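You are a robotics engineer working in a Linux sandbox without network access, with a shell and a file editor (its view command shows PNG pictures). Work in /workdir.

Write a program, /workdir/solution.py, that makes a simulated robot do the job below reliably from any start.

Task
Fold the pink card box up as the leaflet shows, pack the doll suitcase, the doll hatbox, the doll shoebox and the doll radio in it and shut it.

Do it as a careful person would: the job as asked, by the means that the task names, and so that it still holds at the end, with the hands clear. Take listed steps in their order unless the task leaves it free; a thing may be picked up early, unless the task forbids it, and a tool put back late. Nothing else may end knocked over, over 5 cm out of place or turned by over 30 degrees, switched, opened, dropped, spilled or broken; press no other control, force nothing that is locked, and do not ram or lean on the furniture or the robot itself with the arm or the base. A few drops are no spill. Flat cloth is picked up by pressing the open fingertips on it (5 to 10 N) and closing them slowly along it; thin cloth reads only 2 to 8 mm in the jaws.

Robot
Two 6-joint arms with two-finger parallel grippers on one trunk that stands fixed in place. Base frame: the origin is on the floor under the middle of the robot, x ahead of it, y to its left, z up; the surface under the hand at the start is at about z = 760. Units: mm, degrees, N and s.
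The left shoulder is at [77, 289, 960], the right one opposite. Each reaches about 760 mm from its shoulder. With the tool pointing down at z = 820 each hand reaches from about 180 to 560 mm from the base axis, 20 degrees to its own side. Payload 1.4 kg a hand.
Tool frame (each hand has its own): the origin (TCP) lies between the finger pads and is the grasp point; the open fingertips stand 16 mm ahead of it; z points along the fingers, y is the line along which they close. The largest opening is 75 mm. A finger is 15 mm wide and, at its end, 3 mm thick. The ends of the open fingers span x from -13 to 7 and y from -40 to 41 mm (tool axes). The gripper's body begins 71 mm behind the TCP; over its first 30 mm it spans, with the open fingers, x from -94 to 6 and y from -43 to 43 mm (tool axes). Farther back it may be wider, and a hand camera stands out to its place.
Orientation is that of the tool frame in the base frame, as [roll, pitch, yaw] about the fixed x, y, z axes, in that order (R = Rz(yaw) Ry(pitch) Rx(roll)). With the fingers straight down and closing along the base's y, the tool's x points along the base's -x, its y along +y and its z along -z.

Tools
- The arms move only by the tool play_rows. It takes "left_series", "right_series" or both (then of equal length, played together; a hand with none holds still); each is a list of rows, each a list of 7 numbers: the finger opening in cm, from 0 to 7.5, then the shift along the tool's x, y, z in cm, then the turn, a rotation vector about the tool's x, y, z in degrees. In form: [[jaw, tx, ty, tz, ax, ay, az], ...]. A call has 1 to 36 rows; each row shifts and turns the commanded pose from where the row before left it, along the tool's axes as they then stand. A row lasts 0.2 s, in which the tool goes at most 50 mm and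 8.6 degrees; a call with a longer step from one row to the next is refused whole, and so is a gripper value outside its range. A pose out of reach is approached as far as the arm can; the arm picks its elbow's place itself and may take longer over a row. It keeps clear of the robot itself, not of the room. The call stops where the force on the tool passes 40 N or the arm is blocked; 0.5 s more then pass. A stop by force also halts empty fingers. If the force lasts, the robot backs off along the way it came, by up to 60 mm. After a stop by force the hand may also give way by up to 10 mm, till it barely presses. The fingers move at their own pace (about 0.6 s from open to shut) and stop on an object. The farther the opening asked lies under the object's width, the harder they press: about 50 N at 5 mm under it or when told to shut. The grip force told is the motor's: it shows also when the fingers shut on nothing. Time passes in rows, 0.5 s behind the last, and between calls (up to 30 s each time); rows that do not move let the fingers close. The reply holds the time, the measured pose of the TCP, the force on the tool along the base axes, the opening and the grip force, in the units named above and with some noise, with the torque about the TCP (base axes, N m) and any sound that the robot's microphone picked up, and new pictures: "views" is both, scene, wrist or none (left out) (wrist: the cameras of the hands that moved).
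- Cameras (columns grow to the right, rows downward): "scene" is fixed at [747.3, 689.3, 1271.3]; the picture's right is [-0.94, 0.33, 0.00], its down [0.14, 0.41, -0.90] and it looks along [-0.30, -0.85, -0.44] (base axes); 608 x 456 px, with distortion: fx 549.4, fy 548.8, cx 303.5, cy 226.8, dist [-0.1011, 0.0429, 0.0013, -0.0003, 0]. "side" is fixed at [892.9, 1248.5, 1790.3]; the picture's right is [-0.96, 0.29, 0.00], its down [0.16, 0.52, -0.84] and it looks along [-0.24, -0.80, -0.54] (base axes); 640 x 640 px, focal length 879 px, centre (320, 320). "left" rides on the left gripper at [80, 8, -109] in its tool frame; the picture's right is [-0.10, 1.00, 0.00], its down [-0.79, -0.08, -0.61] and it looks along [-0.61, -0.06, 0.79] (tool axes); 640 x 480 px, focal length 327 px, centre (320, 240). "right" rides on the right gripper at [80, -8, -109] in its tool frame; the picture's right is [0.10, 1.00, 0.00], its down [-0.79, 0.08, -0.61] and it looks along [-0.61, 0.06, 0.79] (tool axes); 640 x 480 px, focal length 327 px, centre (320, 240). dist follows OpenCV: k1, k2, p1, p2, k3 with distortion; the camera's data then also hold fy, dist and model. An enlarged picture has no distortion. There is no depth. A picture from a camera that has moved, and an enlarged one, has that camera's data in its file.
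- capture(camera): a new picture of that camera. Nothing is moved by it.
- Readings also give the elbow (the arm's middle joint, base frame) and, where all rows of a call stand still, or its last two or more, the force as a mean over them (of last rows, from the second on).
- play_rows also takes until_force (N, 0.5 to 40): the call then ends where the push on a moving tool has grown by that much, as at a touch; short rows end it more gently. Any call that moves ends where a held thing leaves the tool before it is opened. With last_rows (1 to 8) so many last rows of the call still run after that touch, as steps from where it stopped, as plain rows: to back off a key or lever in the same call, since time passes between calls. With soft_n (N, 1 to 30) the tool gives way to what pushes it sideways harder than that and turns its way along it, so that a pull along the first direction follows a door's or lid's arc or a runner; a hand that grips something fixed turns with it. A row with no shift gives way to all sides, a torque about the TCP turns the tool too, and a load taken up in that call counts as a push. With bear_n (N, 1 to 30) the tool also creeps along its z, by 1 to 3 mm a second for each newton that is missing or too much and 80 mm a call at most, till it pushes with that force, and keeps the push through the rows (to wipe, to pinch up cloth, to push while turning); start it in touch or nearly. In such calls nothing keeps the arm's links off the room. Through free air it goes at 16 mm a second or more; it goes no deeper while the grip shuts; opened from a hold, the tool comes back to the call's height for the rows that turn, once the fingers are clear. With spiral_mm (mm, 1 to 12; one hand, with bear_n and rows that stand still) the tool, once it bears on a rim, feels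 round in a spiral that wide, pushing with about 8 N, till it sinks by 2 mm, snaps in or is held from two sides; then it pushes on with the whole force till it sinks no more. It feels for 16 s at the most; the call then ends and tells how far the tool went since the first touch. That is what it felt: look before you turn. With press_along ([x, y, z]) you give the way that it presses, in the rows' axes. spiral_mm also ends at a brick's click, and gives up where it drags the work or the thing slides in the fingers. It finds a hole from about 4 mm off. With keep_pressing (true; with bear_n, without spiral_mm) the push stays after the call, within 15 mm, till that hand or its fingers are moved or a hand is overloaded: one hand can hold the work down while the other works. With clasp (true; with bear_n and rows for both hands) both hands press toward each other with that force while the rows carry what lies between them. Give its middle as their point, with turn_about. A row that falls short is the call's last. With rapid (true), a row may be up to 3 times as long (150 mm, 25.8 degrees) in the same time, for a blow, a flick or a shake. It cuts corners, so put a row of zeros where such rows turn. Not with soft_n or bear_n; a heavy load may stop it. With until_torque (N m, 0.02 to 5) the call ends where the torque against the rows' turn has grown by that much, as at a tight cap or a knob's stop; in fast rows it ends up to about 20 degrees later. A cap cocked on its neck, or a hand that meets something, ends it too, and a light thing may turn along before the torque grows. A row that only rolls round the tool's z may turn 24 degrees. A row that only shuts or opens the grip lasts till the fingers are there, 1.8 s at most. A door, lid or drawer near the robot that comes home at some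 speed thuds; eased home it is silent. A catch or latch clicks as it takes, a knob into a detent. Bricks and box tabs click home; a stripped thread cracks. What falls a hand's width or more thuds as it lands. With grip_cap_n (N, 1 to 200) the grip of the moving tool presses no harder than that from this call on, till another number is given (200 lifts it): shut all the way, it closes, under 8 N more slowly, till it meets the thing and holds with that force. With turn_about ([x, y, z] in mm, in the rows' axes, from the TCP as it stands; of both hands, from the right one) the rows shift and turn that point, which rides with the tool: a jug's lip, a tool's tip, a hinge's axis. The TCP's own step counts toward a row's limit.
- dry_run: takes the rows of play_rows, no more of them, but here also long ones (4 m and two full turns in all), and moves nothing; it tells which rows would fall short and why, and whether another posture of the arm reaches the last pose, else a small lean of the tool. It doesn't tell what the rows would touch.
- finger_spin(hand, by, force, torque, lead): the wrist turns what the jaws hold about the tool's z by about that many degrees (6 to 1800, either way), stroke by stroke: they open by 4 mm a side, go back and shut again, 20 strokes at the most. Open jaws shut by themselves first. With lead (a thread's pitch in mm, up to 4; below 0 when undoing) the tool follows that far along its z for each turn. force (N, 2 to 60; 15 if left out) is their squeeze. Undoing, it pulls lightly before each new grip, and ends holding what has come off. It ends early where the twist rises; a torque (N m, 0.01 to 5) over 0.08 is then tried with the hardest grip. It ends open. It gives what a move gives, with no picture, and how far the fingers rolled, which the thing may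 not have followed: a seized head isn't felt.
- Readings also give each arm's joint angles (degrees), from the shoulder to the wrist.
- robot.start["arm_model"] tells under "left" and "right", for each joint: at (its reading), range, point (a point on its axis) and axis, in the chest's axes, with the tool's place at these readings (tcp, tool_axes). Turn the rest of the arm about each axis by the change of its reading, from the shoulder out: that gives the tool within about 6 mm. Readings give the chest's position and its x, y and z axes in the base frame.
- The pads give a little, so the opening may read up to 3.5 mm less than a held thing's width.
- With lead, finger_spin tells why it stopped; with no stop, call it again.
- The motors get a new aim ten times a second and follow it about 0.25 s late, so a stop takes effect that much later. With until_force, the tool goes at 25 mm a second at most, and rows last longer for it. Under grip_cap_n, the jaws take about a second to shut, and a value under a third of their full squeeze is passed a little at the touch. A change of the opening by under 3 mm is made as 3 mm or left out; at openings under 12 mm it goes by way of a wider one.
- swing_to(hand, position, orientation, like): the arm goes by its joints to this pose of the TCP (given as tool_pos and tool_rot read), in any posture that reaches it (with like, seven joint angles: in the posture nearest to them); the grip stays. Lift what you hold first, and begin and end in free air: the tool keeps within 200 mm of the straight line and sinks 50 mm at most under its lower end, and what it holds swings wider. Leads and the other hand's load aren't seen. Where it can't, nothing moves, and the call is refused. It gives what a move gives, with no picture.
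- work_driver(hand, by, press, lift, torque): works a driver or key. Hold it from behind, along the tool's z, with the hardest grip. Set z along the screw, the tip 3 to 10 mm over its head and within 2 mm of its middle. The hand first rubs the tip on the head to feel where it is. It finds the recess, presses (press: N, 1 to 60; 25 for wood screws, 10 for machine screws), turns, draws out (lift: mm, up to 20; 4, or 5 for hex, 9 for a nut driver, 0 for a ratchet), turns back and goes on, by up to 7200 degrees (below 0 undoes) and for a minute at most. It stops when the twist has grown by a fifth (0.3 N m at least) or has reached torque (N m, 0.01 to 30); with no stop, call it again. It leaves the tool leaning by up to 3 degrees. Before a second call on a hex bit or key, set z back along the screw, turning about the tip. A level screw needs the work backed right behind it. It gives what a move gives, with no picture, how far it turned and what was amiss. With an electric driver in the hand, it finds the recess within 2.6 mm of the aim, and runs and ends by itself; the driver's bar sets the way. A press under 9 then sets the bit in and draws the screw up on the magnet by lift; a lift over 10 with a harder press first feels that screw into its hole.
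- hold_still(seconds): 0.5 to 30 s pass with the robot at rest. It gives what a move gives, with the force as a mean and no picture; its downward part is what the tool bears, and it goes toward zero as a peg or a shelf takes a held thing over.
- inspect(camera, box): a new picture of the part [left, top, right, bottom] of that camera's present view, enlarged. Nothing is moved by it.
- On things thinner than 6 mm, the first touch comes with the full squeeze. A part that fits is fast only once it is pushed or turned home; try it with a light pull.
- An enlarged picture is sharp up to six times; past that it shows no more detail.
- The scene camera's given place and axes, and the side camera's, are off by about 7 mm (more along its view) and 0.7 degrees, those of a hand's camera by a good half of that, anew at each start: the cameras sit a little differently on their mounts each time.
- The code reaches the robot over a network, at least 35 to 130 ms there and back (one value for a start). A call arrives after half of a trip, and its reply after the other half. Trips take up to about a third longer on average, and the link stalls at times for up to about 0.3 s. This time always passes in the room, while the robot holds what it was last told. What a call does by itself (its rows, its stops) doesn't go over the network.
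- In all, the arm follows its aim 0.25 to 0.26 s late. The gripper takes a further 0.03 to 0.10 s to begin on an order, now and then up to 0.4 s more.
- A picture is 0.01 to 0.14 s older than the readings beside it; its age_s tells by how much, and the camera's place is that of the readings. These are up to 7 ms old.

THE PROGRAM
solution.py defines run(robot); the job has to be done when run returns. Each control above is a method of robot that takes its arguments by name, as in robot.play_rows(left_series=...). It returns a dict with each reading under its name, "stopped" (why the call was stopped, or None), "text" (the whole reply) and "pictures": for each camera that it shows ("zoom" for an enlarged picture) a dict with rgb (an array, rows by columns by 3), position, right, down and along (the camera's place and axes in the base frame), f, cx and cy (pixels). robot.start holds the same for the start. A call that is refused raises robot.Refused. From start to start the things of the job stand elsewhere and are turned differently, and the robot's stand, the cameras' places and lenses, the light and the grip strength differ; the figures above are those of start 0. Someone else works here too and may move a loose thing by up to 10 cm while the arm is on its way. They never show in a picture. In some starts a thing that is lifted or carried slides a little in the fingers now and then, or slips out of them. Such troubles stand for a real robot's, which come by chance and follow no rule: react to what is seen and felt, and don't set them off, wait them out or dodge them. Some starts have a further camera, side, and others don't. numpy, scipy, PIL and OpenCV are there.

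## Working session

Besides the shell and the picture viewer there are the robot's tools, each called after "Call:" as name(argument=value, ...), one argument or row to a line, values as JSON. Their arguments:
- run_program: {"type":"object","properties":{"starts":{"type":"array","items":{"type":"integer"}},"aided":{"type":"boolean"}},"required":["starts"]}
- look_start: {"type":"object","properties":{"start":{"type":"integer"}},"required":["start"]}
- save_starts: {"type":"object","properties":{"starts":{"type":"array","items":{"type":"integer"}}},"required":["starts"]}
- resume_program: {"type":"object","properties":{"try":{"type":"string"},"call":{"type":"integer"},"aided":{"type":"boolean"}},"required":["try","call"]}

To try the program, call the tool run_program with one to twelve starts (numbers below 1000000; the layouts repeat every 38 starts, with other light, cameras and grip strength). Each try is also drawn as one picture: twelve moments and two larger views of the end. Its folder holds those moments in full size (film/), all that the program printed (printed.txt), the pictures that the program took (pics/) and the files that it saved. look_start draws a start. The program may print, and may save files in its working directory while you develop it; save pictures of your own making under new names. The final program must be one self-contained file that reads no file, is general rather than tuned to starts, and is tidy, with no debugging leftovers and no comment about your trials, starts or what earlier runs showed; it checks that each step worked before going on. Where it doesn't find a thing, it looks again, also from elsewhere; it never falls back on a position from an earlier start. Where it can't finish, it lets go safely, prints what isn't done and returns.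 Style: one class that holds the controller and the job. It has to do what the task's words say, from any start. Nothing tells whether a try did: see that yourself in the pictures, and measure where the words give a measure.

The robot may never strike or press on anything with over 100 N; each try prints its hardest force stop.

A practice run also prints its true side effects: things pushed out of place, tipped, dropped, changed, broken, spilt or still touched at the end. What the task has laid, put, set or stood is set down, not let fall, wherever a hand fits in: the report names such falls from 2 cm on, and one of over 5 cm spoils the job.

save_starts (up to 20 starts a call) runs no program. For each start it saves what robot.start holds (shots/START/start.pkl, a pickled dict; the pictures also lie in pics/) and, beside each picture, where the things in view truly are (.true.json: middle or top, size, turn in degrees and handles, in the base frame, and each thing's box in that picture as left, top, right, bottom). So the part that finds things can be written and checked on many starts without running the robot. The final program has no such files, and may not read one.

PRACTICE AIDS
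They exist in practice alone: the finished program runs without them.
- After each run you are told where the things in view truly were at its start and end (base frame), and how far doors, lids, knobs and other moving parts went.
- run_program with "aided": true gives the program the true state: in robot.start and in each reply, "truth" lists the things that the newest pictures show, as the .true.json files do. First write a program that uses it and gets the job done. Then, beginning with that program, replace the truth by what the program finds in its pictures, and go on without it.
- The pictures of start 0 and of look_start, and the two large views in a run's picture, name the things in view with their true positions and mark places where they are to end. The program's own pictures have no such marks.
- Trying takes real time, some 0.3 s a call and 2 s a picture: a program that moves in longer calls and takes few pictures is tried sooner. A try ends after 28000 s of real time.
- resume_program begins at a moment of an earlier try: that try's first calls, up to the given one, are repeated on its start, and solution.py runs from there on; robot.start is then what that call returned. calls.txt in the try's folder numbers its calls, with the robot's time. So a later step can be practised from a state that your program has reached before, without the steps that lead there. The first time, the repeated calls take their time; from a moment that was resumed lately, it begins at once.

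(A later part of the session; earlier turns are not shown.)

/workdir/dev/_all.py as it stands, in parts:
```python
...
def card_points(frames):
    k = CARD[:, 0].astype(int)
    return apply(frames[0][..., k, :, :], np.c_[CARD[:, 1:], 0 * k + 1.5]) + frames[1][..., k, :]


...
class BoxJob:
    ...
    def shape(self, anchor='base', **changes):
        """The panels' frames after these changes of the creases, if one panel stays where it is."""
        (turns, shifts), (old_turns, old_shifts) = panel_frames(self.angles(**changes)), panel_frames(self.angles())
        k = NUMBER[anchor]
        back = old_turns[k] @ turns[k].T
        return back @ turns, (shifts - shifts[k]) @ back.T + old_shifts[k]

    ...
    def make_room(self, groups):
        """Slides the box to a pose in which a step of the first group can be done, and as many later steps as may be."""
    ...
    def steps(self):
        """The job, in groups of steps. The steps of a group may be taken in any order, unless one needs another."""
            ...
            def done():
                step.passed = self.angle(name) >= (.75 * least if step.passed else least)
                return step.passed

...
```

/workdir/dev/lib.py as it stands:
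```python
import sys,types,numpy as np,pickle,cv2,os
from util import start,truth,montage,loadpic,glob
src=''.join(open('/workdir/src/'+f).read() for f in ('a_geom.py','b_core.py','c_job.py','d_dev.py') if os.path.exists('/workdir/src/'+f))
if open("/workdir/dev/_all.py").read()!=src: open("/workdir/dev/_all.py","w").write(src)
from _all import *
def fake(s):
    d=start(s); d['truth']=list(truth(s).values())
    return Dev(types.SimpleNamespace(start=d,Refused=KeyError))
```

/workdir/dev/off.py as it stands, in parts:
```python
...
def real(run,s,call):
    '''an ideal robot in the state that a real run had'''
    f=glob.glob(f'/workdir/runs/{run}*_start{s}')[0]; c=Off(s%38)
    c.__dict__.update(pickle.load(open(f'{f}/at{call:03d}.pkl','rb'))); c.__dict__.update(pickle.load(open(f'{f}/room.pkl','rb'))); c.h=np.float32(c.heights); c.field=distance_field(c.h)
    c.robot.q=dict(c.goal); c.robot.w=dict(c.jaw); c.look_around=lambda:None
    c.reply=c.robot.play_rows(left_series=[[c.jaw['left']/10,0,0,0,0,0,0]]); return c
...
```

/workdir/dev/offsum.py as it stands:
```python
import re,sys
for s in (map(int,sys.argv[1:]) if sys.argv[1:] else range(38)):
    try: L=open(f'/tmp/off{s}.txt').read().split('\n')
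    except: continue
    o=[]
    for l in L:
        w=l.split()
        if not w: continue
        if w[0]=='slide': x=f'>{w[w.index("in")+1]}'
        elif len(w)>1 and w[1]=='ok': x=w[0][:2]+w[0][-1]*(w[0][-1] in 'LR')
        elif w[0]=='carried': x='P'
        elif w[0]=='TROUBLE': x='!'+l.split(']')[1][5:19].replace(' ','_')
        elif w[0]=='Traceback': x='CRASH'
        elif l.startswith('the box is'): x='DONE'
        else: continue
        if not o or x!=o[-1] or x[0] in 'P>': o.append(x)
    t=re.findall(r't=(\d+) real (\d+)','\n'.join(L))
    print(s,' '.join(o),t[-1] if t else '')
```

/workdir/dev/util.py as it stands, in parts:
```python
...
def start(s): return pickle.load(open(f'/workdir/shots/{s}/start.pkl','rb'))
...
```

Call:
run_program(
  starts=[0,3,4,9,12,17,22,25,28,35],
  aided=true,
)

```text
start 0: the program ran to its end; ended at 1854 s after 1354 calls; force stops 0; side effects: none; picture: runs/079_start0/film.png
truly, at the start (base frame, mm): pink card box middle [411.0, -192.0, 762.0], turned -137.0 degrees; doll suitcase middle [576.0, 14.0, 773.0], turned 33.0 degrees; pink card box inside top [412.0, -194.0, 763.0], turned -137.0 degrees; doll hatbox middle [655.0, 62.0, 773.0], turned 29.0 degrees; doll shoebox middle [535.0, 89.0, 773.0], turned 22.0 degrees; doll radio middle [615.0, 134.0, 772.0], turned 35.0 degrees; pink card box right side middle [323.0, -275.0, 762.0], turned to 0.0 degrees (shut 90.0, open 0.0); pink card box right front ear middle [256.0, -203.0, 762.0], turned to 0.0 degrees (shut 90.0, open 0.0); pink card box front wall middle [345.0, -122.0, 761.0], turned to -0.0 degrees (shut 90.0, open 0.0); pink card box wall top middle [327.0, -102.0, 761.0], turned to 0.0 degrees (shut 90.0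, open 0.0); pink card box inner wall middle [308.0, -83.0, 761.0], turned to 0.0 degrees (shut 90.0, open 0.0); pink card box right back ear middle [388.0, -344.0, 762.0], turned to 0.0 degrees (shut 90.0, open 0.0); pink card box back wall middle [476.0, -262.0, 761.0], turned to -0.0 degrees (shut 90.0, open 0.0); pink card box left front ear middle [432.0, -39.0, 761.0], turned to -0.0 degrees (shut 90.0, open 0.0); pink card box left side middle [499.0, -110.0, 761.0], turned to 0.0 degrees (shut 90.0, open 0.0); pink card box right lid wing middle [459.0, -406.0, 761.0], turned to 0.0 degrees (shut 90.0, open 0.0)
truly, at the end (base frame, mm): pink card box middle [404.0, -116.0, 761.0], turned 153.0 degrees; doll suitcase middle [346.0, -116.0, 772.0], turned -107.0 degrees; pink card box inside top [403.0, -118.0, 763.0], turned 153.0 degrees; doll hatbox middle [467.0, -115.0, 772.0], turned -70.0 degrees; doll shoebox middle [379.0, -63.0, 772.0], turned -30.0 degrees; doll radio middle [428.0, -157.0, 771.0], turned -105.0 degrees; red dress doll right leg middle [345.0, -545.0, 858.0], turned to 66.0 degrees (shut 0.0, open 90.0); red dress doll left leg middle [349.0, -544.0, 837.0], turned to 25.0 degrees (shut 0.0, open 90.0); red dress doll middle [355.0, -579.0, 858.0], turned -141.0 degrees; toy swing middle [353.0, -565.0, 865.0], turned -125.0 degrees; red dress doll head middle [359.0, -599.0, 870.0], turned to 0.3 degrees (shut 0.0, open 50.0); swing seat middle [351.0, -554.0, 829.0], turned to 5.1 degrees (shut 0.0, open 45.0); pink card box back wall middle [372.0, -181.0, 786.0], turned to 87.5 degrees (shut 90.0, open 0.0); pink card box right back ear middle [312.0, -147.0, 785.0], turned to 89.9 degrees (shut 90.0, open 0.0); pink card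 box left back ear middle [435.0, -208.0, 785.0], turned to 89.9 degrees (shut 90.0, open 0.0); pink card box lid middle [401.0, -123.0, 808.0], turned to 94.0 degrees (shut 90.0, open 0.0)
truly, parts that move: pink card box right side turns from 90 (shut) to 0 (open) degrees: 0 at the start, 0 to 161.8 on the way, 91.5 at the end; pink card box right front ear turns from 90 (shut) to 0 (open) degrees: 0 at the start, -78.9 to 172 on the way, 89.6 at the end; pink card box front wall turns from 90 (shut) to 0 (open) degrees: -0 at the start, -0 to 90.7 on the way, 89.5 at the end; pink card box wall top turns from 90 (shut) to 0 (open) degrees: 0 at the start, 0 to 97.8 on the way, 81.8 at the end; pink card box inner wall turns from 90 (shut) to 0 (open) degrees: 0 at the start, 0 to 110.4 on the way, 97.3 at the end; pink card box right back ear turns from 90 (shut) to 0 (open) degrees: 0 at the start, -78.9 to 172 on the way, 89.9 at the end; pink card box back wall turns from 90 (shut) to 0 (open) degrees: -0 at the start, -1.2 to 90.6 on the way, 87.5 at the end; pink card box left front ear turns from 90 (shut) to 0 (open) degrees: -0 at the start, -78.9 to 172 on the way, 89.6 at the end
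the left arm would fall short: row 1, 2, 3, 4, 20, 22, 24 (row 1: the arm would meet the other arm; short by 9.0 mm and 5.0 degrees; another posture of the arm reaches the last pose)
the fingers missed the hatbox
the box is folded, packed and shut
t=1854 real 3346 cpu 382

start 3: the program ran to its end; ended at 1677 s after 1250 calls; force stops 0; side effects: none; picture: runs/079_start3/film.png
truly, at the start (base frame, mm): pink card box middle [504.0, -202.0, 761.0], turned -94.0 degrees; doll suitcase middle [458.0, 75.0, 773.0], turned 60.0 degrees; pink card box inside top [506.0, -202.0, 763.0], turned -94.0 degrees; doll hatbox middle [506.0, 153.0, 773.0], turned 56.0 degrees; doll shoebox middle [387.0, 123.0, 773.0], turned 49.0 degrees; doll radio middle [438.0, 199.0, 772.0], turned 62.0 degrees; pink card box wall top middle [381.0, -193.0, 761.0], turned to -0.0 degrees (shut 90.0, open 0.0); pink card box inner wall middle [355.0, -191.0, 761.0], turned to 0.0 degrees (shut 90.0, open 0.0); pink card box front wall middle [409.0, -195.0, 761.0], turned to -0.0 degrees (shut 90.0, open 0.0); pink card box right front ear middle [398.0, -315.0, 761.0], turned to -0.0 degrees (shut 90.0, open 0.0); pink card box left front ear middle [416.0, -74.0, 761.0], turned to -0.0 degrees (shut 90.0, open 0.0); pink card box right side middle [495.0, -322.0, 761.0], turned to 0.0 degrees (shut 90.0, open 0.0); small white tray middle [447.0, 138.0, 765.0], turned 56.0 degrees; pink card box left side middle [513.0, -82.0, 761.0], turned to 0.0 degrees (shut 90.0, open 0.0); pink card box back wall middle [600.0, -209.0, 761.0], turned to -0.0 degrees (shut 90.0, open 0.0); pink card box right back ear middle [590.0, -329.0, 761.0], turned to 0.0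 degrees (shut 90.0, open 0.0)
truly, at the end (base frame, mm): pink card box middle [420.0, -102.0, 761.0], turned 176.0 degrees; doll suitcase middle [462.0, -132.0, 772.0], turned 5.0 degrees; pink card box inside top [420.0, -104.0, 763.0], turned 176.0 degrees; doll hatbox middle [364.0, -86.0, 772.0], turned 108.0 degrees; doll radio middle [426.0, -77.0, 771.0], turned 9.0 degrees; pink card box right back ear middle [346.0, -166.0, 785.0], turned to 89.4 degrees (shut 90.0, open 0.0); pink card box back wall middle [415.0, -175.0, 786.0], turned to 87.3 degrees (shut 90.0, open 0.0); pink card box right lid wing middle [330.0, -100.0, 793.0], turned to 95.2 degrees (shut 90.0, open 0.0); pink card box lid middle [420.0, -110.0, 811.0], turned to 91.4 degrees (shut 90.0, open 0.0); pink card box right side middle [324.0, -96.0, 786.0], turned to 90.3 degrees (shut 90.0, open 0.0); pink card box left back ear middle [485.0, -176.0, 786.0], turned to 89.4 degrees (shut 90.0, open 0.0); small white tray middle [446.0, 138.0, 765.0], turned 56.0 degrees; pink card box wall top middle [425.0, -34.0, 810.0], turned to 80.4 degrees (shut 90.0, open 0.0); pink card box left lid wing middle [510.0, -112.0, 793.0], turned to 94.7 degrees (shut 90.0, open 0.0)
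truly, parts that move: pink card box wall top turns from 90 (shut) to 0 (open) degrees: -0 at the start, -0 to 97.6 on the way, 80.4 at the end; pink card box inner wall turns from 90 (shut) to 0 (open) degrees: 0 at the start, 0 to 109.7 on the way, 98.6 at the end; pink card box front wall turns from 90 (shut) to 0 (open) degrees: -0 at the start, -0 to 90.8 on the way, 89.5 at the end; pink card box right front ear turns from 90 (shut) to 0 (open) degrees: -0 at the start, -78.9 to 172 on the way, 89.6 at the end; pink card box left front ear turns from 90 (shut) to 0 (open) degrees: -0 at the start, -78.9 to 172 on the way, 89.6 at the end; pink card box right side turns from 90 (shut) to 0 (open) degrees: 0 at the start, 0 to 161.3 on the way, 90.3 at the end; pink card box left side turns from 90 (shut) to 0 (open) degrees: 0 at the start, 0 to 161.7 on the way, 88.7 at the end; pink card box back wall turns from 90 (shut) to 0 (open) degrees: -0 at the start, -1.7 to 90.6 on the way, 87.3 at the end
the box isn't as it was
the box is folded, packed and shut
t=1677 real 3272 cpu 425

start 4: the program ran to its end; ended at 3402 s after 1768 calls; force stops 0; side effects: none; picture: runs/079_start4/film.png
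truly, at the start (base frame, mm): pink card box middle [373.0, -109.0, 761.0], turned -152.0 degrees; doll suitcase middle [570.0, 189.0, 773.0], turned -129.0 degrees; pink card box inside top [373.0, -111.0, 763.0], turned -152.0 degrees; doll hatbox middle [511.0, 119.0, 773.0], turned -133.0 degrees; doll shoebox middle [634.0, 131.0, 773.0], turned -140.0 degrees; doll radio middle [571.0, 63.0, 772.0], turned -127.0 degrees; pink card box right front ear middle [220.0, -80.0, 761.0], turned to -0.0 degrees (shut 90.0, open 0.0); pink card box right side middle [266.0, -166.0, 761.0], turned to 0.0 degrees (shut 90.0, open 0.0); pink card box front wall middle [328.0, -25.0, 761.0], turned to -0.0 degrees (shut 90.0, open 0.0); pink card box wall top middle [315.0, -1.0, 761.0], turned to -0.0 degrees (shut 90.0, open 0.0); pink card box inner wall middle [302.0, 23.0, 761.0], turned to -0.0 degrees (shut 90.0, open 0.0); pink card box right back ear middle [311.0, -250.0, 761.0], turned to 0.0 degrees (shut 90.0, open 0.0); pink card box back wall middle [417.0, -194.0, 761.0], turned to -0.0 degrees (shut 90.0, open 0.0); pink card box left front ear middle [433.0, 33.0, 761.0], turned to -0.0 degrees (shut 90.0, open 0.0); pink card box left side middle [479.0, -53.0, 761.0], turned to 0.0 degrees (shut 90.0, open 0.0); pink card box right lid wing middle [364.0, -328.0, 761.0], turned to 0.0 degrees (shut 90.0, open 0.0)
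truly, at the end (base frame, mm): pink card box middle [380.0, -116.0, 761.0], turned 99.0 degrees; doll suitcase middle [349.0, -67.0, 772.0], turned 2.0 degrees; pink card box inside top [378.0, -116.0, 763.0], turned 99.0 degrees; doll hatbox middle [392.0, -179.0, 772.0], turned 77.0 degrees; doll shoebox middle [346.0, -167.0, 772.0], turned 108.0 degrees; doll radio middle [404.0, -71.0, 771.0], turned 99.0 degrees; pink card box lid flap middle [226.0, -141.0, 922.0], turned to 36.5 degrees (shut 90.0, open 0.0); pink card box left lid wing middle [272.0, -223.0, 850.0], turned to 100.4 degrees (shut 90.0, open 0.0); red dress doll right leg middle [363.0, -453.0, 858.0], turned to 66.0 degrees (shut 0.0, open 90.0); red dress doll right arm middle [374.0, -482.0, 876.0], turned to 45.5 degrees (shut 0.0, open 170.0); red dress doll middle [377.0, -486.0, 858.0], turned -134.0 degrees; red dress doll left leg middle [367.0, -452.0, 837.0], turned to 25.0 degrees (shut 0.0, open 90.0); red dress doll head middle [383.0, -506.0, 870.0], turned to 0.2 degrees (shut 0.0, open 50.0); toy swing middle [374.0, -473.0, 865.0], turned -118.0 degrees; red dress doll left arm middle [362.0, -494.0, 849.0], turned to 44.3 degrees (shut 0.0, open 170.0); swing seat middle [370.0, -461.0, 829.0], turned to 5.2 degrees (shut 0.0, open 45.0)
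truly, parts that move: pink card box right front ear turns from 90 (shut) to 0 (open) degrees: -0 at the start, -78.9 to 172 on the way, 89.6 at the end; pink card box right side turns from 90 (shut) to 0 (open) degrees: 0 at the start, 0 to 161.7 on the way, 91.5 at the end; pink card box front wall turns from 90 (shut) to 0 (open) degrees: -0 at the start, -0 to 90.8 on the way, 89.4 at the end; pink card box wall top turns from 90 (shut) to 0 (open) degrees: -0 at the start, -0 to 97.4 on the way, 83.4 at the end; pink card box inner wall turns from 90 (shut) to 0 (open) degrees: -0 at the start, -0 to 111.8 on the way, 95.7 at the end; pink card box right back ear turns from 90 (shut) to 0 (open) degrees: 0 at the start, -78.9 to 172 on the way, 91.2 at the end; pink card box back wall turns from 90 (shut) to 0 (open) degrees: -0 at the start, -2.1 to 90.9 on the way, 20.6 at the end; pink card box left front ear turns from 90 (shut) to 0 (open) degrees: -0 at the start, -78.9 to 172 on the way, 89.6 at the end
the right arm would fall short: row 6 (row 6: the arm would meet the other arm; short by 5.0 mm and 2.0 degrees; no clear posture reaches the last pose from here; it does with the tool turned by [-5.0, 14.0, -2.0] degrees about the base axes)
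the box isn't as it was
the box isn't to be made out
the box isn't to be made out
the box isn't to be made out
the box isn't to be made out
the box isn't to be made out
the box isn't to be made out
the box isn't to be made out
the box isn't to be made out
the box isn't to be made out
too much goes wrong
not done: flap
t=3402 real 5202 cpu 713

start 9: the program did not end by itself; ended at 1676 s after 1191 calls; force stops 0; side effects: gift lid is still touched; picture: runs/079_start9/film.png
truly, at the start (base frame, mm): pink card box middle [283.0, -105.0, 761.0], turned -130.0 degrees; doll suitcase middle [558.0, 211.0, 773.0], turned -136.0 degrees; pink card box inside top [284.0, -106.0, 763.0], turned -130.0 degrees; doll hatbox middle [491.0, 149.0, 773.0], turned -140.0 degrees; doll shoebox middle [614.0, 145.0, 773.0], turned -147.0 degrees; doll radio middle [543.0, 86.0, 772.0], turned -134.0 degrees; pink card box back wall middle [356.0, -166.0, 761.0], turned to -0.0 degrees (shut 90.0, open 0.0); pink card box left side middle [361.0, -12.0, 761.0], turned to 0.0 degrees (shut 90.0, open 0.0); pink card box left back ear middle [433.0, -73.0, 761.0], turned to 0.0 degrees (shut 90.0, open 0.0); pink card box front wall middle [210.0, -43.0, 761.0], turned to -0.0 degrees (shut 90.0, open 0.0); pink card box wall top middle [189.0, -25.0, 761.0], turned to -0.0 degrees (shut 90.0, open 0.0); pink card box right side middle [205.0, -197.0, 761.0], turned to 0.0 degrees (shut 90.0, open 0.0); pink card box left front ear middle [286.0, 50.0, 761.0], turned to -0.0 degrees (shut 90.0, open 0.0); pink card box right back ear middle [278.0, -258.0, 761.0], turned to 0.0 degrees (shut 90.0, open 0.0); pink card box lid middle [426.0, -224.0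, 761.0], turned to -0.0 degrees (shut 90.0, open 0.0); pink card box inner wall middle [168.0, -8.0, 761.0], turned to -0.0 degrees (shut 90.0, open 0.0)
truly, at the end (base frame, mm): pink card box middle [386.0, -25.0, 761.0], turned 152.0 degrees; doll suitcase middle [357.0, 15.0, 772.0], turned 54.0 degrees; pink card box inside top [385.0, -27.0, 763.0], turned 152.0 degrees; doll hatbox middle [423.0, -62.0, 772.0], turned 71.0 degrees; doll shoebox middle [330.0, -35.0, 772.0], turned 144.0 degrees; doll radio middle [441.0, -17.0, 771.0], turned 160.0 degrees; pink card box lid middle [365.0, -66.0, 860.0], turned to 56.1 degrees (shut 90.0, open 0.0); pink card box lid flap middle [392.0, -13.0, 906.0], turned to 70.0 degrees (shut 90.0, open 0.0); pink card box wall top middle [418.0, 35.0, 810.0], turned to 86.5 degrees (shut 90.0, open 0.0); pink card box right lid wing middle [292.0, -10.0, 851.0], turned to 95.3 degrees (shut 90.0, open 0.0); pink card box left lid wing middle [452.0, -94.0, 851.0], turned to 94.8 degrees (shut 90.0, open 0.0); pink card box inner wall middle [416.0, 32.0, 786.0], turned to 92.6 degrees (shut 90.0, open 0.0); pink card box front wall middle [419.0, 38.0, 786.0], turned to 89.4 degrees (shut 90.0, open 0.0); pink card box back wall middle [349.0, -95.0, 784.0], turned to 71.6 degrees (shut 90.0, open 0.0); pink card box right front ear middle [359.0, 66.0, 785.0], turned to 89.6 degrees (shut 90.0, open 0.0); pink card box left front ear middle [477.0, 4.0, 785.0], turned to 89.6 degrees (shut 90.0, open 0.0)
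truly, parts that move: pink card box back wall turns from 90 (shut) to 0 (open) degrees: -0 at the start, -1 to 90.6 on the way, 71.6 at the end; pink card box left side turns from 90 (shut) to 0 (open) degrees: 0 at the start, 0 to 161.8 on the way, 91.2 at the end; pink card box left back ear turns from 90 (shut) to 0 (open) degrees: 0 at the start, -78.9 to 172 on the way, 91.6 at the end; pink card box front wall turns from 90 (shut) to 0 (open) degrees: -0 at the start, -0 to 90.8 on the way, 89.4 at the end; pink card box wall top turns from 90 (shut) to 0 (open) degrees: -0 at the start, -0 to 97.5 on the way, 86.5 at the end; pink card box right side turns from 90 (shut) to 0 (open) degrees: 0 at the start, 0 to 161.9 on the way, 91.6 at the end; pink card box left front ear turns from 90 (shut) to 0 (open) degrees: -0 at the start, -78.9 to 172 on the way, 89.6 at the end; pink card box right back ear turns from 90 (shut) to 0 (open) degrees: 0 at the start, -78.9 to 172 on the way, 91.8 at the end
the right arm would fall short: row 5, 6 (row 5: the arm would meet the other arm; short by 8.0 mm and 2.0 degrees; no clear posture reaches the last pose from here; it does with the tool turned by [-4.0, 14.0, -2.0] degrees about the base axes)

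start 12: the program did not end by itself; ended at 1046 s after 719 calls; force stops 0; side effects: none; picture: runs/079_start12/film.png
truly, at the start (base frame, mm): pink card box middle [400.0, -126.0, 761.0], turned -142.0 degrees; doll suitcase middle [666.0, 217.0, 773.0], turned -141.0 degrees; pink card box inside top [401.0, -127.0, 763.0], turned -142.0 degrees; doll hatbox middle [594.0, 160.0, 773.0], turned -145.0 degrees; doll shoebox middle [716.0, 147.0, 773.0], turned -152.0 degrees; doll radio middle [641.0, 93.0, 772.0], turned -139.0 degrees; pink card box front wall middle [341.0, -50.0, 761.0], turned to -0.0 degrees (shut 90.0, open 0.0); pink card box wall top middle [324.0, -29.0, 761.0], turned to -0.0 degrees (shut 90.0, open 0.0); pink card box right front ear middle [245.0, -124.0, 761.0], turned to -0.0 degrees (shut 90.0, open 0.0); pink card box inner wall middle [307.0, -8.0, 761.0], turned to 0.0 degrees (shut 90.0, open 0.0); pink card box right side middle [305.0, -200.0, 761.0], turned to 0.0 degrees (shut 90.0, open 0.0); pink card box back wall middle [459.0, -201.0, 761.0], turned to -0.0 degrees (shut 90.0, open 0.0); pink card box left front ear middle [434.0, 26.0, 761.0], turned to -0.0 degrees (shut 90.0, open 0.0); pink card box right back ear middle [364.0, -275.0, 761.0], turned to 0.0 degrees (shut 90.0, open 0.0); pink card box left side middle [495.0, -51.0, 761.0], turned to 0.0 degrees (shut 90.0, open 0.0); pink card box left back ear middle [554.0, -126.0, 761.0], turned to 0.0 degrees (shut 90.0, open 0.0)
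truly, at the end (base frame, mm): pink card box middle [320.0, -147.0, 762.0], turned -61.0 degrees; doll suitcase middle [666.0, 217.0, 773.0], turned -141.0 degrees; pink card box inside top [321.0, -146.0, 763.0], turned -61.0 degrees; doll hatbox middle [594.0, 160.0, 773.0], turned -145.0 degrees; doll shoebox middle [716.0, 147.0, 773.0], turned -152.0 degrees; doll radio middle [641.0, 93.0, 772.0], turned -139.0 degrees; pink card box left lid wing middle [442.0, 23.0, 780.0], turned to 96.1 degrees (shut 90.0, open 0.0); pink card box right lid wing middle [529.0, -135.0, 780.0], turned to 95.6 degrees (shut 90.0, open 0.0); pink card box lid middle [483.0, -57.0, 761.0], turned to 0.0 degrees (shut 90.0, open 0.0); pink card box back wall middle [404.0, -101.0, 762.0], turned to -0.0 degrees (shut 90.0, open 0.0); pink card box right back ear middle [412.0, -175.0, 785.0], turned to 92.2 degrees (shut 90.0, open 0.0); pink card box lid flap middle [552.0, -20.0, 777.0], turned to 52.0 degrees (shut 90.0, open 0.0); pink card box left back ear middle [345.0, -54.0, 785.0], turned to 92.1 degrees (shut 90.0, open 0.0); pink card box right side middle [366.0, -231.0, 786.0], turned to 91.0 degrees (shut 90.0, open 0.0); twist tie middle [659.0, -60.0, 764.0], turned -161.0 degrees; pink card box left side middle [273.0, -62.0, 786.0], turned to 90.4 degrees (shut 90.0, open 0.0)
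truly, parts that move: pink card box front wall turns from 90 (shut) to 0 (open) degrees: -0 at the start, -0 to 90.8 on the way, 89.5 at the end; pink card box wall top turns from 90 (shut) to 0 (open) degrees: -0 at the start, -0 to 96.9 on the way, 80.9 at the end; pink card box right front ear turns from 90 (shut) to 0 (open) degrees: -0 at the start, -78.9 to 172 on the way, 89.6 at the end; pink card box inner wall turns from 90 (shut) to 0 (open) degrees: 0 at the start, 0 to 109 on the way, 98.1 at the end; pink card box right side turns from 90 (shut) to 0 (open) degrees: 0 at the start, 0 to 161.7 on the way, 91 at the end; pink card box back wall turns from 90 (shut) to 0 (open) degrees: -0 at the start, -2.8 to 13.1 on the way, -0 at the end; pink card box left front ear turns from 90 (shut) to 0 (open) degrees: -0 at the start, -78.9 to 172 on the way, 89.6 at the end; pink card box right back ear turns from 90 (shut) to 0 (open) degrees: 0 at the start, -78.9 to 172 on the way, 92.2 at the end

start 17: the program ran to its end; ended at 2142 s after 1256 calls; force stops 1, the hardest at 40 N; side effects: none; picture: runs/079_start17/film.png
truly, at the start (base frame, mm): pink card box middle [260.0, -195.0, 761.0], turned -134.0 degrees; doll suitcase middle [528.0, 33.0, 773.0], turned 80.0 degrees; pink card box inside top [262.0, -196.0, 763.0], turned -134.0 degrees; doll hatbox middle [546.0, 123.0, 773.0], turned 76.0 degrees; doll shoebox middle [444.0, 54.0, 773.0], turned 69.0 degrees; doll radio middle [467.0, 143.0, 772.0], turned 82.0 degrees; pink card box back wall middle [329.0, -262.0, 761.0], turned to -0.0 degrees (shut 90.0, open 0.0); pink card box left back ear middle [413.0, -176.0, 761.0], turned to 0.0 degrees (shut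 90.0, open 0.0); pink card box left side middle [345.0, -109.0, 761.0], turned to 0.0 degrees (shut 90.0, open 0.0); pink card box lid middle [393.0, -326.0, 761.0], turned to 0.0 degrees (shut 90.0, open 0.0); pink card box left lid wing middle [472.0, -249.0, 761.0], turned to 0.0 degrees (shut 90.0, open 0.0); twist tie middle [510.0, -138.0, 764.0], turned -135.0 degrees; pink card box right back ear middle [244.0, -348.0, 761.0], turned to 0.0 degrees (shut 90.0, open 0.0); pink card box lid flap middle [455.0, -386.0, 761.0], turned to 0.0 degrees (shut 90.0, open 0.0); pink card box front wall middle [192.0, -128.0, 761.0], turned to -0.0 degrees (shut 90.0, open 0.0); pink card box right lid wing middle [318.0, -406.0, 761.0], turned to 0.0 degrees (shut 90.0, open 0.0)
truly, at the end (base frame, mm): pink card box middle [323.0, -132.0, 761.0], turned 6.0 degrees; doll suitcase middle [275.0, -115.0, 772.0], turned 116.0 degrees; pink card box inside top [323.0, -130.0, 763.0], turned 6.0 degrees; doll hatbox middle [375.0, -153.0, 772.0], turned -146.0 degrees; doll shoebox middle [369.0, -89.0, 772.0], turned -12.0 degrees; doll radio middle [290.0, -173.0, 771.0], turned -172.0 degrees; red dress doll right leg middle [239.0, -510.0, 858.0], turned to 66.0 degrees (shut 0.0, open 90.0); red dress doll left leg middle [243.0, -509.0, 837.0], turned to 25.0 degrees (shut 0.0, open 90.0); red dress doll middle [249.0, -544.0, 858.0], turned -141.0 degrees; toy swing middle [247.0, -530.0, 865.0], turned -125.0 degrees; pink card box wall top middle [330.0, -200.0, 810.0], turned to 81.4 degrees (shut 90.0, open 0.0); red dress doll head middle [253.0, -564.0, 870.0], turned to 0.3 degrees (shut 0.0, open 50.0); swing seat middle [245.0, -519.0, 829.0], turned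 to 5.1 degrees (shut 0.0, open 45.0); pink card box lid flap middle [329.0, -192.0, 799.0], turned to 89.8 degrees (shut 90.0, open 0.0); pink card box left front ear middle [263.0, -207.0, 785.0], turned to 89.6 degrees (shut 90.0, open 0.0); pink card box front wall middle [330.0, -203.0, 786.0], turned to 89.5 degrees (shut 90.0, open 0.0)
truly, parts that move: pink card box back wall turns from 90 (shut) to 0 (open) degrees: -0 at the start, -2.7 to 90.6 on the way, 87.1 at the end; pink card box left back ear turns from 90 (shut) to 0 (open) degrees: 0 at the start, -78.9 to 172 on the way, 89.5 at the end; pink card box left side turns from 90 (shut) to 0 (open) degrees: 0 at the start, 0 to 161.5 on the way, 91 at the end; pink card box lid turns from 90 (shut) to 0 (open) degrees: 0 at the start, -2.6 to 89.9 on the way, 89 at the end; pink card box left lid wing turns from 90 (shut) to 0 (open) degrees: 0 at the start, 0 to 172 on the way, 96.7 at the end; pink card box right back ear turns from 90 (shut) to 0 (open) degrees: 0 at the start, -74.5 to 172 on the way, 89.4 at the end; pink card box lid flap turns from 90 (shut) to 0 (open) degrees: 0 at the start, 0 to 120.8 on the way, 89.8 at the end; pink card box front wall turns from 90 (shut) to 0 (open) degrees: -0 at the start, -0 to 90.8 on the way, 89.5 at the end
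the right arm was stopped: stopped in row 36 (left hand): the force on the tool passed its limit at 40 N (the readings are from after the stop); the commanded pose is now the measured one
the box has no place where the arms reach it
the box is folded, packed and shut
t=2142 real 3914 cpu 475

start 22: the program ran to its end; ended at 2014 s after 1205 calls; force stops 0; side effects: none; picture: runs/079_start22/film.png
truly, at the start (base frame, mm): pink card box middle [421.0, -183.0, 761.0], turned -120.0 degrees; doll suitcase middle [630.0, 100.0, 773.0], turned -37.0 degrees; pink card box inside top [422.0, -184.0, 763.0], turned -120.0 degrees; doll hatbox middle [702.0, 43.0, 773.0], turned -41.0 degrees; doll shoebox middle [686.0, 165.0, 773.0], turned -48.0 degrees; doll radio middle [756.0, 104.0, 772.0], turned -35.0 degrees; pink card box wall top middle [314.0, -122.0, 761.0], turned to -0.0 degrees (shut 90.0, open 0.0); pink card box inner wall middle [291.0, -108.0, 761.0], turned to 0.0 degrees (shut 90.0, open 0.0); pink card box front wall middle [338.0, -135.0, 761.0], turned to -0.0 degrees (shut 90.0, open 0.0); pink card box right front ear middle [276.0, -239.0, 761.0], turned to -0.0 degrees (shut 90.0, open 0.0); pink card box left front ear middle [397.0, -30.0, 761.0], turned to -0.0 degrees (shut 90.0, open 0.0); pink card box right side middle [361.0, -288.0, 761.0], turned to 0.0 degrees (shut 90.0, open 0.0); pink card box left side middle [481.0, -78.0, 761.0], turned to 0.0 degrees (shut 90.0, open 0.0); pink card box back wall middle [504.0, -231.0, 761.0], turned to -0.0 degrees (shut 90.0, open 0.0); pink card box right back ear middle [443.0, -335.0, 761.0], turned to 0.0 degrees (shut 90.0, open 0.0); pink card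 box left back ear middle [564.0, -126.0, 761.0], turned to 0.0 degrees (shut 90.0, open 0.0)
truly, at the end (base frame, mm): pink card box middle [421.0, -87.0, 761.0], turned -176.0 degrees; doll suitcase middle [477.0, -110.0, 772.0], turned -72.0 degrees; pink card box inside top [421.0, -89.0, 763.0], turned -176.0 degrees; doll hatbox middle [373.0, -71.0, 772.0], turned -131.0 degrees; doll shoebox middle [370.0, -122.0, 772.0], turned 177.0 degrees; doll radio middle [426.0, -116.0, 771.0], turned 106.0 degrees; pink card box lid flap middle [438.0, -316.0, 872.0], turned to 55.3 degrees (shut 90.0, open 0.0); pink card box right lid wing middle [345.0, -258.0, 836.0], turned to 99.4 degrees (shut 90.0, open 0.0); red dress doll right leg middle [416.0, -474.0, 858.0], turned to 66.0 degrees (shut 0.0, open 90.0); red dress doll right arm middle [423.0, -504.0, 876.0], turned to 45.5 degrees (shut 0.0, open 170.0); red dress doll left leg middle [420.0, -474.0, 837.0], turned to 25.0 degrees (shut 0.0, open 90.0); red dress doll middle [426.0, -508.0, 858.0], turned -141.0 degrees; pink card box lid middle [434.0, -258.0, 819.0], turned to -0.4 degrees (shut 90.0, open 0.0); toy swing middle [424.0, -495.0, 865.0], turned -125.0 degrees; red dress doll head middle [429.0, -529.0, 870.0], turned to 0.3 degrees (shut 0.0, open 50.0); red dress doll left arm middle [410.0, -514.0, 849.0], turned to 44.2 degrees (shut 0.0, open 170.0)
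truly, parts that move: pink card box wall top turns from 90 (shut) to 0 (open) degrees: -0 at the start, -0 to 92.1 on the way, 79.7 at the end; pink card box inner wall turns from 90 (shut) to 0 (open) degrees: 0 at the start, 0 to 111.9 on the way, 99.4 at the end; pink card box front wall turns from 90 (shut) to 0 (open) degrees: -0 at the start, -0 to 90.8 on the way, 89.5 at the end; pink card box right front ear turns from 90 (shut) to 0 (open) degrees: -0 at the start, -78.9 to 172 on the way, 89.6 at the end; pink card box left front ear turns from 90 (shut) to 0 (open) degrees: -0 at the start, -78.9 to 172 on the way, 89.6 at the end; pink card box right side turns from 90 (shut) to 0 (open) degrees: 0 at the start, 0 to 161.7 on the way, 91.2 at the end; pink card box left side turns from 90 (shut) to 0 (open) degrees: 0 at the start, 0 to 161.7 on the way, 91.6 at the end; pink card box back wall turns from 90 (shut) to 0 (open) degrees: -0 at the start, -2.4 to 82.2 on the way, 30.4 at the end
DEV TIME
not done: lid
t=2014 real 3506 cpu 363

start 25: the program ran to its end; ended at 1913 s after 1098 calls; force stops 0; side effects: tie was pushed out of place; picture: runs/079_start25/film.png
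truly, at the start (base frame, mm): pink card box middle [397.0, -119.0, 761.0], turned -125.0 degrees; doll suitcase middle [655.0, 205.0, 773.0], turned 163.0 degrees; pink card box inside top [399.0, -120.0, 763.0], turned -125.0 degrees; doll hatbox middle [569.0, 235.0, 773.0], turned 159.0 degrees; doll shoebox middle [624.0, 125.0, 773.0], turned 152.0 degrees; doll radio middle [539.0, 158.0, 772.0], turned 165.0 degrees; pink card box inner wall middle [275.0, -32.0, 761.0], turned to 0.0 degrees (shut 90.0, open 0.0); pink card box wall top middle [297.0, -48.0, 761.0], turned to -0.0 degrees (shut 90.0, open 0.0); pink card box front wall middle [319.0, -64.0, 761.0], turned to -0.0 degrees (shut 90.0, open 0.0); pink card box right front ear middle [248.0, -161.0, 761.0], turned to -0.0 degrees (shut 90.0, open 0.0); pink card box right side middle [328.0, -217.0, 761.0], turned to 0.0 degrees (shut 90.0, open 0.0); pink card box left front ear middle [387.0, 36.0, 761.0], turned to -0.0 degrees (shut 90.0, open 0.0); pink card box left side middle [467.0, -20.0, 761.0], turned to 0.0 degrees (shut 90.0, open 0.0); pink card box back wall middle [476.0, -174.0, 761.0], turned to -0.0 degrees (shut 90.0, open 0.0); pink card box right back ear middle [406.0, -272.0, 761.0], turned to 0.0 degrees (shut 90.0, open 0.0); small white tray middle [597.0, 180.0, 765.0], turned 159.0 degrees
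truly, at the end (base frame, mm): pink card box middle [336.0, 0.0, 761.0], turned -148.0 degrees; doll suitcase middle [372.0, 45.0, 772.0], turned 135.0 degrees; pink card box inside top [337.0, -2.0, 763.0], turned -148.0 degrees; doll hatbox middle [285.0, -2.0, 772.0], turned 53.0 degrees; doll shoebox middle [333.0, -47.0, 772.0], turned 18.0 degrees; doll radio middle [368.0, -14.0, 771.0], turned 134.0 degrees; red dress doll right leg middle [345.0, -404.0, 858.0], turned to 66.0 degrees (shut 0.0, open 90.0); red dress doll head middle [359.0, -458.0, 870.0], turned to 0.3 degrees (shut 0.0, open 50.0); red dress doll middle [355.0, -438.0, 858.0], turned -141.0 degrees; toy swing middle [353.0, -424.0, 865.0], turned -125.0 degrees; red dress doll left leg middle [349.0, -403.0, 837.0], turned to 25.0 degrees (shut 0.0, open 90.0); swing seat middle [351.0, -413.0, 829.0], turned to 5.1 degrees (shut 0.0, open 45.0); doll shoe middle [143.0, -466.0, 773.0], turned -135.0 degrees; big doll right leg middle [230.0, -518.0, 772.0], turned to 0.7 degrees (shut 0.0, open 90.0); big doll left leg middle [219.0, -536.0, 772.0], turned to 0.8 degrees (shut 0.0, open 90.0); big doll right arm middle [323.0, -558.0, 772.0], turned to -4.0 degrees (shut 0.0, open 170.0)
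truly, parts that move: pink card box inner wall turns from 90 (shut) to 0 (open) degrees: 0 at the start, 0 to 109.1 on the way, 99.3 at the end; pink card box wall top turns from 90 (shut) to 0 (open) degrees: -0 at the start, -0 to 98 on the way, 79.7 at the end; pink card box front wall turns from 90 (shut) to 0 (open) degrees: -0 at the start, -0 to 90.7 on the way, 89.5 at the end; pink card box right front ear turns from 90 (shut) to 0 (open) degrees: -0 at the start, -78.9 to 172 on the way, 89.6 at the end; pink card box right side turns from 90 (shut) to 0 (open) degrees: 0 at the start, 0 to 161.8 on the way, 89.7 at the end; pink card box left front ear turns from 90 (shut) to 0 (open) degrees: -0 at the start, -78.9 to 172 on the way, 89.6 at the end; pink card box left side turns from 90 (shut) to 0 (open) degrees: 0 at the start, 0 to 161.5 on the way, 91.5 at the end; pink card box back wall turns from 90 (shut) to 0 (open) degrees: -0 at the start, -1.8 to 90.6 on the way, 87.4 at the end
the box is folded, packed and shut
t=1913 real 3516 cpu 374

start 28: the program ran to its end; ended at 2802 s after 1334 calls; force stops 0; side effects: none; picture: runs/079_start28/film.png
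truly, at the start (base frame, mm): pink card box middle [363.0, -168.0, 761.0], turned -147.0 degrees; doll suitcase middle [476.0, 64.0, 773.0], turned -31.0 degrees; pink card box inside top [364.0, -170.0, 763.0], turned -147.0 degrees; doll hatbox middle [554.0, 15.0, 773.0], turned -35.0 degrees; doll shoebox middle [525.0, 135.0, 773.0], turned -42.0 degrees; doll radio middle [601.0, 82.0, 772.0], turned -29.0 degrees; pink card box front wall middle [311.0, -88.0, 761.0], turned to -0.0 degrees (shut 90.0, open 0.0); pink card box wall top middle [296.0, -65.0, 761.0], turned to -0.0 degrees (shut 90.0, open 0.0); pink card box inner wall middle [281.0, -43.0, 761.0], turned to 0.0 degrees (shut 90.0, open 0.0); pink card box right front ear middle [209.0, -153.0, 761.0], turned to -0.0 degrees (shut 90.0, open 0.0); pink card box right side middle [262.0, -234.0, 761.0], turned to 0.0 degrees (shut 90.0, open 0.0); pink card box left front ear middle [411.0, -21.0, 761.0], turned to -0.0 degrees (shut 90.0, open 0.0); pink card box left side middle [464.0, -102.0, 761.0], turned to 0.0 degrees (shut 90.0, open 0.0); pink card box back wall middle [416.0, -248.0, 761.0], turned to -0.0 degrees (shut 90.0, open 0.0); pink card box right back ear middle [315.0, -314.0, 761.0], turned to 0.0 degrees (shut 90.0, open 0.0); pink card box left back ear middle [516.0, -182.0, 761.0], turned to 0.0 degrees (shut 90.0, open 0.0)
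truly, at the end (base frame, mm): pink card box middle [493.0, 188.0, 774.0], turned 174.0 degrees; pink card box inside top [492.0, 187.0, 776.0], turned 174.0 degrees; doll hatbox middle [554.0, 15.0, 773.0], turned -36.0 degrees; doll radio middle [602.0, 81.0, 772.0], turned -29.0 degrees; red dress doll right leg middle [310.0, -510.0, 858.0], turned to 66.0 degrees (shut 0.0, open 90.0); red dress doll right arm middle [317.0, -539.0, 876.0], turned to 45.5 degrees (shut 0.0, open 170.0); red dress doll left leg middle [314.0, -509.0, 837.0], turned to 25.0 degrees (shut 0.0, open 90.0); red dress doll middle [320.0, -544.0, 858.0], turned -141.0 degrees; toy swing middle [318.0, -530.0, 865.0], turned -125.0 degrees; red dress doll head middle [323.0, -564.0, 870.0], turned to 0.3 degrees (shut 0.0, open 50.0); swing seat middle [315.0, -519.0, 829.0], turned to 5.1 degrees (shut 0.0, open 45.0); red dress doll left arm middle [304.0, -550.0, 849.0], turned to 44.2 degrees (shut 0.0, open 170.0); pink card box wall top middle [492.0, 264.0, 809.0], turned to 81.6 degrees (shut 90.0, open 0.0); pink card box right side middle [395.0, 202.0, 775.0], turned to 91.5 degrees (shut 90.0, open 0.0); pink card box inner wall middle [497.0, 256.0, 788.0], turned to 97.4 degrees (shut 90.0, open 0.0); pink card box front wall middle [498.0, 263.0, 786.0], turned to 89.5 degrees (shut 90.0, open 0.0)
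truly, parts that move: pink card box front wall turns from 90 (shut) to 0 (open) degrees: -0 at the start, -0 to 91.5 on the way, 89.5 at the end; pink card box wall top turns from 90 (shut) to 0 (open) degrees: -0 at the start, -0 to 98 on the way, 81.6 at the end; pink card box inner wall turns from 90 (shut) to 0 (open) degrees: 0 at the start, 0 to 112 on the way, 97.4 at the end; pink card box right front ear turns from 90 (shut) to 0 (open) degrees: -0 at the start, -69 to 172 on the way, 89.6 at the end; pink card box right side turns from 90 (shut) to 0 (open) degrees: 0 at the start, 0 to 158 on the way, 91.5 at the end; pink card box left front ear turns from 90 (shut) to 0 (open) degrees: -0 at the start, -77.8 to 172 on the way, 89.6 at the end; pink card box left side turns from 90 (shut) to 0 (open) degrees: 0 at the start, 0 to 160.8 on the way, 91.2 at the end; pink card box back wall turns from 90 (shut) to 0 (open) degrees: -0 at the start, -2 to 13.9 on the way, -2 at the end
the box isn't as it was
the box isn't to be made out
the box isn't to be made out
the box isn't to be made out
the box isn't to be made out
the box isn't to be made out
the box isn't to be made out
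the box isn't to be made out
the box isn't to be made out
the box isn't to be made out
the box isn't to be made out
too much goes wrong
not done: rearR, wingL, flap ajar, flap, suitcase, shoebox, radio, lid
t=2802 real 4255 cpu 634

start 35: the program ran to its end; ended at 1501 s after 1077 calls; force stops 0; side effects: none; picture: runs/079_start35/film.png
truly, at the start (base frame, mm): pink card box middle [376.0, -203.0, 761.0], turned -151.0 degrees; doll suitcase middle [615.0, 62.0, 773.0], turned -179.0 degrees; pink card box inside top [377.0, -205.0, 763.0], turned -151.0 degrees; doll hatbox middle [523.0, 62.0, 773.0], turned 177.0 degrees; doll shoebox middle [611.0, -24.0, 773.0], turned 170.0 degrees; doll radio middle [519.0, -20.0, 772.0], turned -177.0 degrees; pink card box front wall middle [330.0, -119.0, 761.0], turned to -0.0 degrees (shut 90.0, open 0.0); pink card box wall top middle [316.0, -95.0, 761.0], turned to -0.0 degrees (shut 90.0, open 0.0); pink card box inner wall middle [303.0, -72.0, 761.0], turned to 0.0 degrees (shut 90.0, open 0.0); pink card box right front ear middle [223.0, -176.0, 761.0], turned to -0.0 degrees (shut 90.0, open 0.0); pink card box right side middle [270.0, -261.0, 761.0], turned to 0.0 degrees (shut 90.0, open 0.0); pink card box left front ear middle [434.0, -60.0, 761.0], turned to -0.0 degrees (shut 90.0, open 0.0); pink card box left side middle [482.0, -145.0, 761.0], turned to 0.0 degrees (shut 90.0, open 0.0); pink card box back wall middle [422.0, -287.0, 761.0], turned to -0.0 degrees (shut 90.0, open 0.0); pink card box right back ear middle [316.0, -345.0, 761.0], turned to 0.0 degrees (shut 90.0, open 0.0); pink card box left back ear middle [527.0, -229.0, 761.0], turned to 0.0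 degrees (shut 90.0, open 0.0)
truly, at the end (base frame, mm): pink card box middle [365.0, -132.0, 761.0], turned -151.0 degrees; doll suitcase middle [330.0, -167.0, 772.0], turned 93.0 degrees; pink card box inside top [366.0, -134.0, 763.0], turned -151.0 degrees; doll hatbox middle [411.0, -83.0, 772.0], turned -147.0 degrees; doll shoebox middle [419.0, -145.0, 772.0], turned 36.0 degrees; doll radio middle [368.0, -106.0, 771.0], turned 127.0 degrees; pink card box right back ear middle [337.0, -225.0, 785.0], turned to 90.7 degrees (shut 90.0, open 0.0); red dress doll right leg middle [310.0, -580.0, 858.0], turned to 66.0 degrees (shut 0.0, open 90.0); pink card box right lid wing middle [288.0, -179.0, 793.0], turned to 95.1 degrees (shut 90.0, open 0.0); pink card box right side middle [281.0, -179.0, 786.0], turned to 91.3 degrees (shut 90.0, open 0.0); red dress doll left leg middle [314.0, -580.0, 837.0], turned to 25.0 degrees (shut 0.0, open 90.0); pink card box lid middle [368.0, -139.0, 811.0], turned to 91.2 degrees (shut 90.0, open 0.0); pink card box back wall middle [400.0, -196.0, 786.0], turned to 87.3 degrees (shut 90.0, open 0.0); red dress doll middle [320.0, -614.0, 858.0], turned -141.0 degrees; toy swing middle [318.0, -601.0, 865.0], turned -125.0 degrees; swing seat middle [315.0, -589.0, 829.0], turned to 5.1 degrees (shut 0.0, open 45.0)
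truly, parts that move: pink card box front wall turns from 90 (shut) to 0 (open) degrees: -0 at the start, -0 to 90.8 on the way, 89.5 at the end; pink card box wall top turns from 90 (shut) to 0 (open) degrees: -0 at the start, -0 to 97.3 on the way, 80.7 at the end; pink card box inner wall turns from 90 (shut) to 0 (open) degrees: 0 at the start, 0 to 109.2 on the way, 98.3 at the end; pink card box right front ear turns from 90 (shut) to 0 (open) degrees: -0 at the start, -78.9 to 172 on the way, 89.6 at the end; pink card box right side turns from 90 (shut) to 0 (open) degrees: 0 at the start, 0 to 161.7 on the way, 91.3 at the end; pink card box left front ear turns from 90 (shut) to 0 (open) degrees: -0 at the start, -78.4 to 172 on the way, 89.6 at the end; pink card box left side turns from 90 (shut) to 0 (open) degrees: 0 at the start, 0 to 161 on the way, 91.3 at the end; pink card box back wall turns from 90 (shut) to 0 (open) degrees: -0 at the start, -1.1 to 90.7 on the way, 87.3 at the end
the box is folded, packed and shut
t=1501 real 2773 cpu 304
```

```bash
cd /workdir/runs; for s in 9 12; do echo "== $s"; ls 079_start$s | grep -v "^look\|^at\|^spot\|^sv" | tr '\n' ' '; du -sh 079_start$s; ls 079_start$s | wc -l; tail -3 079_start$s/printed.txt | cut -c1-300; tail -3 079_start$s/calls.txt | cut -c1-200; tail -12 079_start$s/log.txt | cut -c1-200; done; for s in 0 3 4 17 22 25 28 35; do du -sh 079_start$s; done; df -h /workdir | tail -1; python ../dev/offsum.py | grep -v "li DONE"
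```

```text
== 9
calls.txt film film.png log.txt pics printed.txt room.pkl solution.py survey.pkl 306M	079_start9
143
the right arm would fall short: row 5, 6 (row 5: the arm would meet the other arm; short by 8.0 mm and 2.0 degrees; no clear posture reaches the last pose from here; it does with the tool turned by [-4.0, 14.0, -2.0] degrees about the base axes)
1189 1676.0 s inspect
1190 1676.1 s capture
1191 1676.2 s capture
1176 l tuck_flap tip [ -1.4 -45.   63.2] err [ 2.7 17.1  9.4] F [ 2.9 -0.5 -1.3] w 0.0  t=1665/3107
1178 r stand tip [ 7.3 48.4 54.2] err [0. 0. 0.] F [ 0.2  6.4 13.9] w 74.6 lid=77 flap=119 t=1667/3110
TROUBLE the right arm would fall short: row 5, 6 (row 5: the arm would meet the other arm; short by 8.0 mm and 2.0 degrees; no clear posture reaches the last pose from here; it does with the tool turn
1180 l withdraw tip [ -2.5 -65.5  56.2] err [-1.1 -7.7 -2.5] F [ 0.1 -2.4  0.3] w 0.0 flap=99 t=1668/3111
1182 l withdraw tip [  2.2 -73.7 137.6] err [ 0.8 -1.8 -2.5] F [ 0.4  0.3 -0.7] w 0.0 flap=98 t=1671/3116
1184 r withdraw tip [-2.1 36.5 61.3] err [-1.8  1.8  1.9] F [-1.2 -1.8  2.4] w 74.6 back=90 flap=97 t=1672/3118
1187 r withdraw tip [  6.3  47.8 142.5] err [ 2.1  5.7 -2.3] F [-0.3  1.5 -1.5] w 74.6 back=72 lid=56 flap=70 box [386. -25. 152.] t=1676/3125
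   look 73 n4 q24  off [-1.3  1.4  0.1] top:82/86 inner:98/93 back:62/72 lid:71/56 flap:51/70 
ADVANCE call 1191 ['back wall']
      STEP back wall
      STEP back wall
      STEP back wall
== 12
calls.txt film film.png log.txt pics printed.txt room.pkl solution.py survey.pkl 168M	079_start12
81
717 1038.7 s capture
718 1043.5 s dry_run
719 1046.3 s play_rows
704 l fold_flat tip [-76.7 200.7  27.6] err [10.7  1.   1.4] F [-6.3 -3.   2.5] w 30.5 wingL=131 t=1030/1873
706 l squash tip [-60.7 201.2  19. ] err [14.3  0.5 -2.2] F [-1.8 -1.2  2.8] w 30.5 wingL=151 t=1030/1874
708 l squash tip [-59.6 202.4   9.1] err [ 9.8  1.3 -5.1] F [ 0.9 -0.5  3.4] w 30.2 wingL=168 t=1032/1876
710 l squash tip [-59.5 203.5   6.6] err [ 7.2  1.1 -0.8] F [-1.6 -0.6  9.6] w 30.5 wingL=172 t=1033/1877
712 l squash tip [-60.1 204.2   5.3] err [ 6.2  0.7 -0.2] F [-2.8 -0.7 14.1] w 30.5  t=1034/1879
714 l fold_flat tip [-114.2  200.2   59.2] err [-4.1  0.5 -0.1] F [ 0.   0.1 -1.5] w 30.5 wingL=96 t=1038/1884
   look 37 n3 q47  off [-0.7  0.1 -0.4] wingL:95/96 
ADVANCE call 717 ['back wall']
      STEP back wall
      STEP back wall
      STEP back wall
719 r unpin tip [ 45.1 162.6  34.1] err [-0.1 -3.1  0.4] F [-0.   0.6 -2.6] w 0.0  t=1046/1902
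304M	079_start0
301M	079_start3
550M	079_start4
290M	079_start17
290M	079_start22
266M	079_start25
452M	079_start28
253M	079_start35
/dev/vda        252G  9.3G   72G  12% /
16 siL siR reR eaL eaR ('180', '42')
```

```bash
cd /workdir/dev; dmesg 2>/dev/null | tail -5; free -m | head -2; cat /sys/fs/cgroup/memory.events 2>/dev/null; cat /sys/fs/cgroup/memory.max /sys/fs/cgroup/memory.peak 2>/dev/null; tail -3 /tmp/off16.txt; cat > mem.py <<'E'
from off import *
import tracemalloc,resource
c=real(sys.argv[1],int(sys.argv[2]),int(sys.argv[3])); g=c.steps()
left=[[s for s in G if not s.done()] for G in g]; left=[G for G in left if G]
tracemalloc.start()
def wrap(name):
    f=getattr(BoxJob,name)
    def w(*a,**k):
        tracemalloc.reset_peak(); t=time.time(); r=f(*a,**k); p=tracemalloc.get_traced_memory()[1]/1e6
        if p>peaks.get(name,0): peaks[name]=round(p)
        times[name]=times.get(name,0)+time.time()-t
        return r
    setattr(BoxJob,name,w)
peaks={};times={}
for n in ('ways','within_reach','options','apart','room_gaps'): wrap(n)
print(len(card_points(c.shape())))
try: c.make_room(left)
except Trouble as e: print(e)
print(peaks,{k:round(v) for k,v in times.items()},resource.getrusage(0).ru_maxrss/1e3)
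E
python mem.py 079 12 717; python mem.py 079 9 1191
```

```text
               total        used        free      shared  buff/cache   available
Mem:            3984         360        3120          13         738        3624
  rearR ok right t=121 real 14
  earL ok left t=156 real 32
  earR ok right t=180 real 42
630
  slide from [ 319.9 -144.6  658.5] to [382.4 -50.5 938.5] in 8 real 11
{'room_gaps': 430, 'within_reach': 196, 'ways': 196, 'options': 168, 'apart': 116} {'room_gaps': 1, 'within_reach': 4, 'ways': 3, 'options': 4, 'apart': 0} 566.464
630
the box has no place where the arms reach it
{'room_gaps': 1347, 'within_reach': 125, 'ways': 125} {'room_gaps': 1, 'within_reach': 0, 'ways': 7} 1662.444
```

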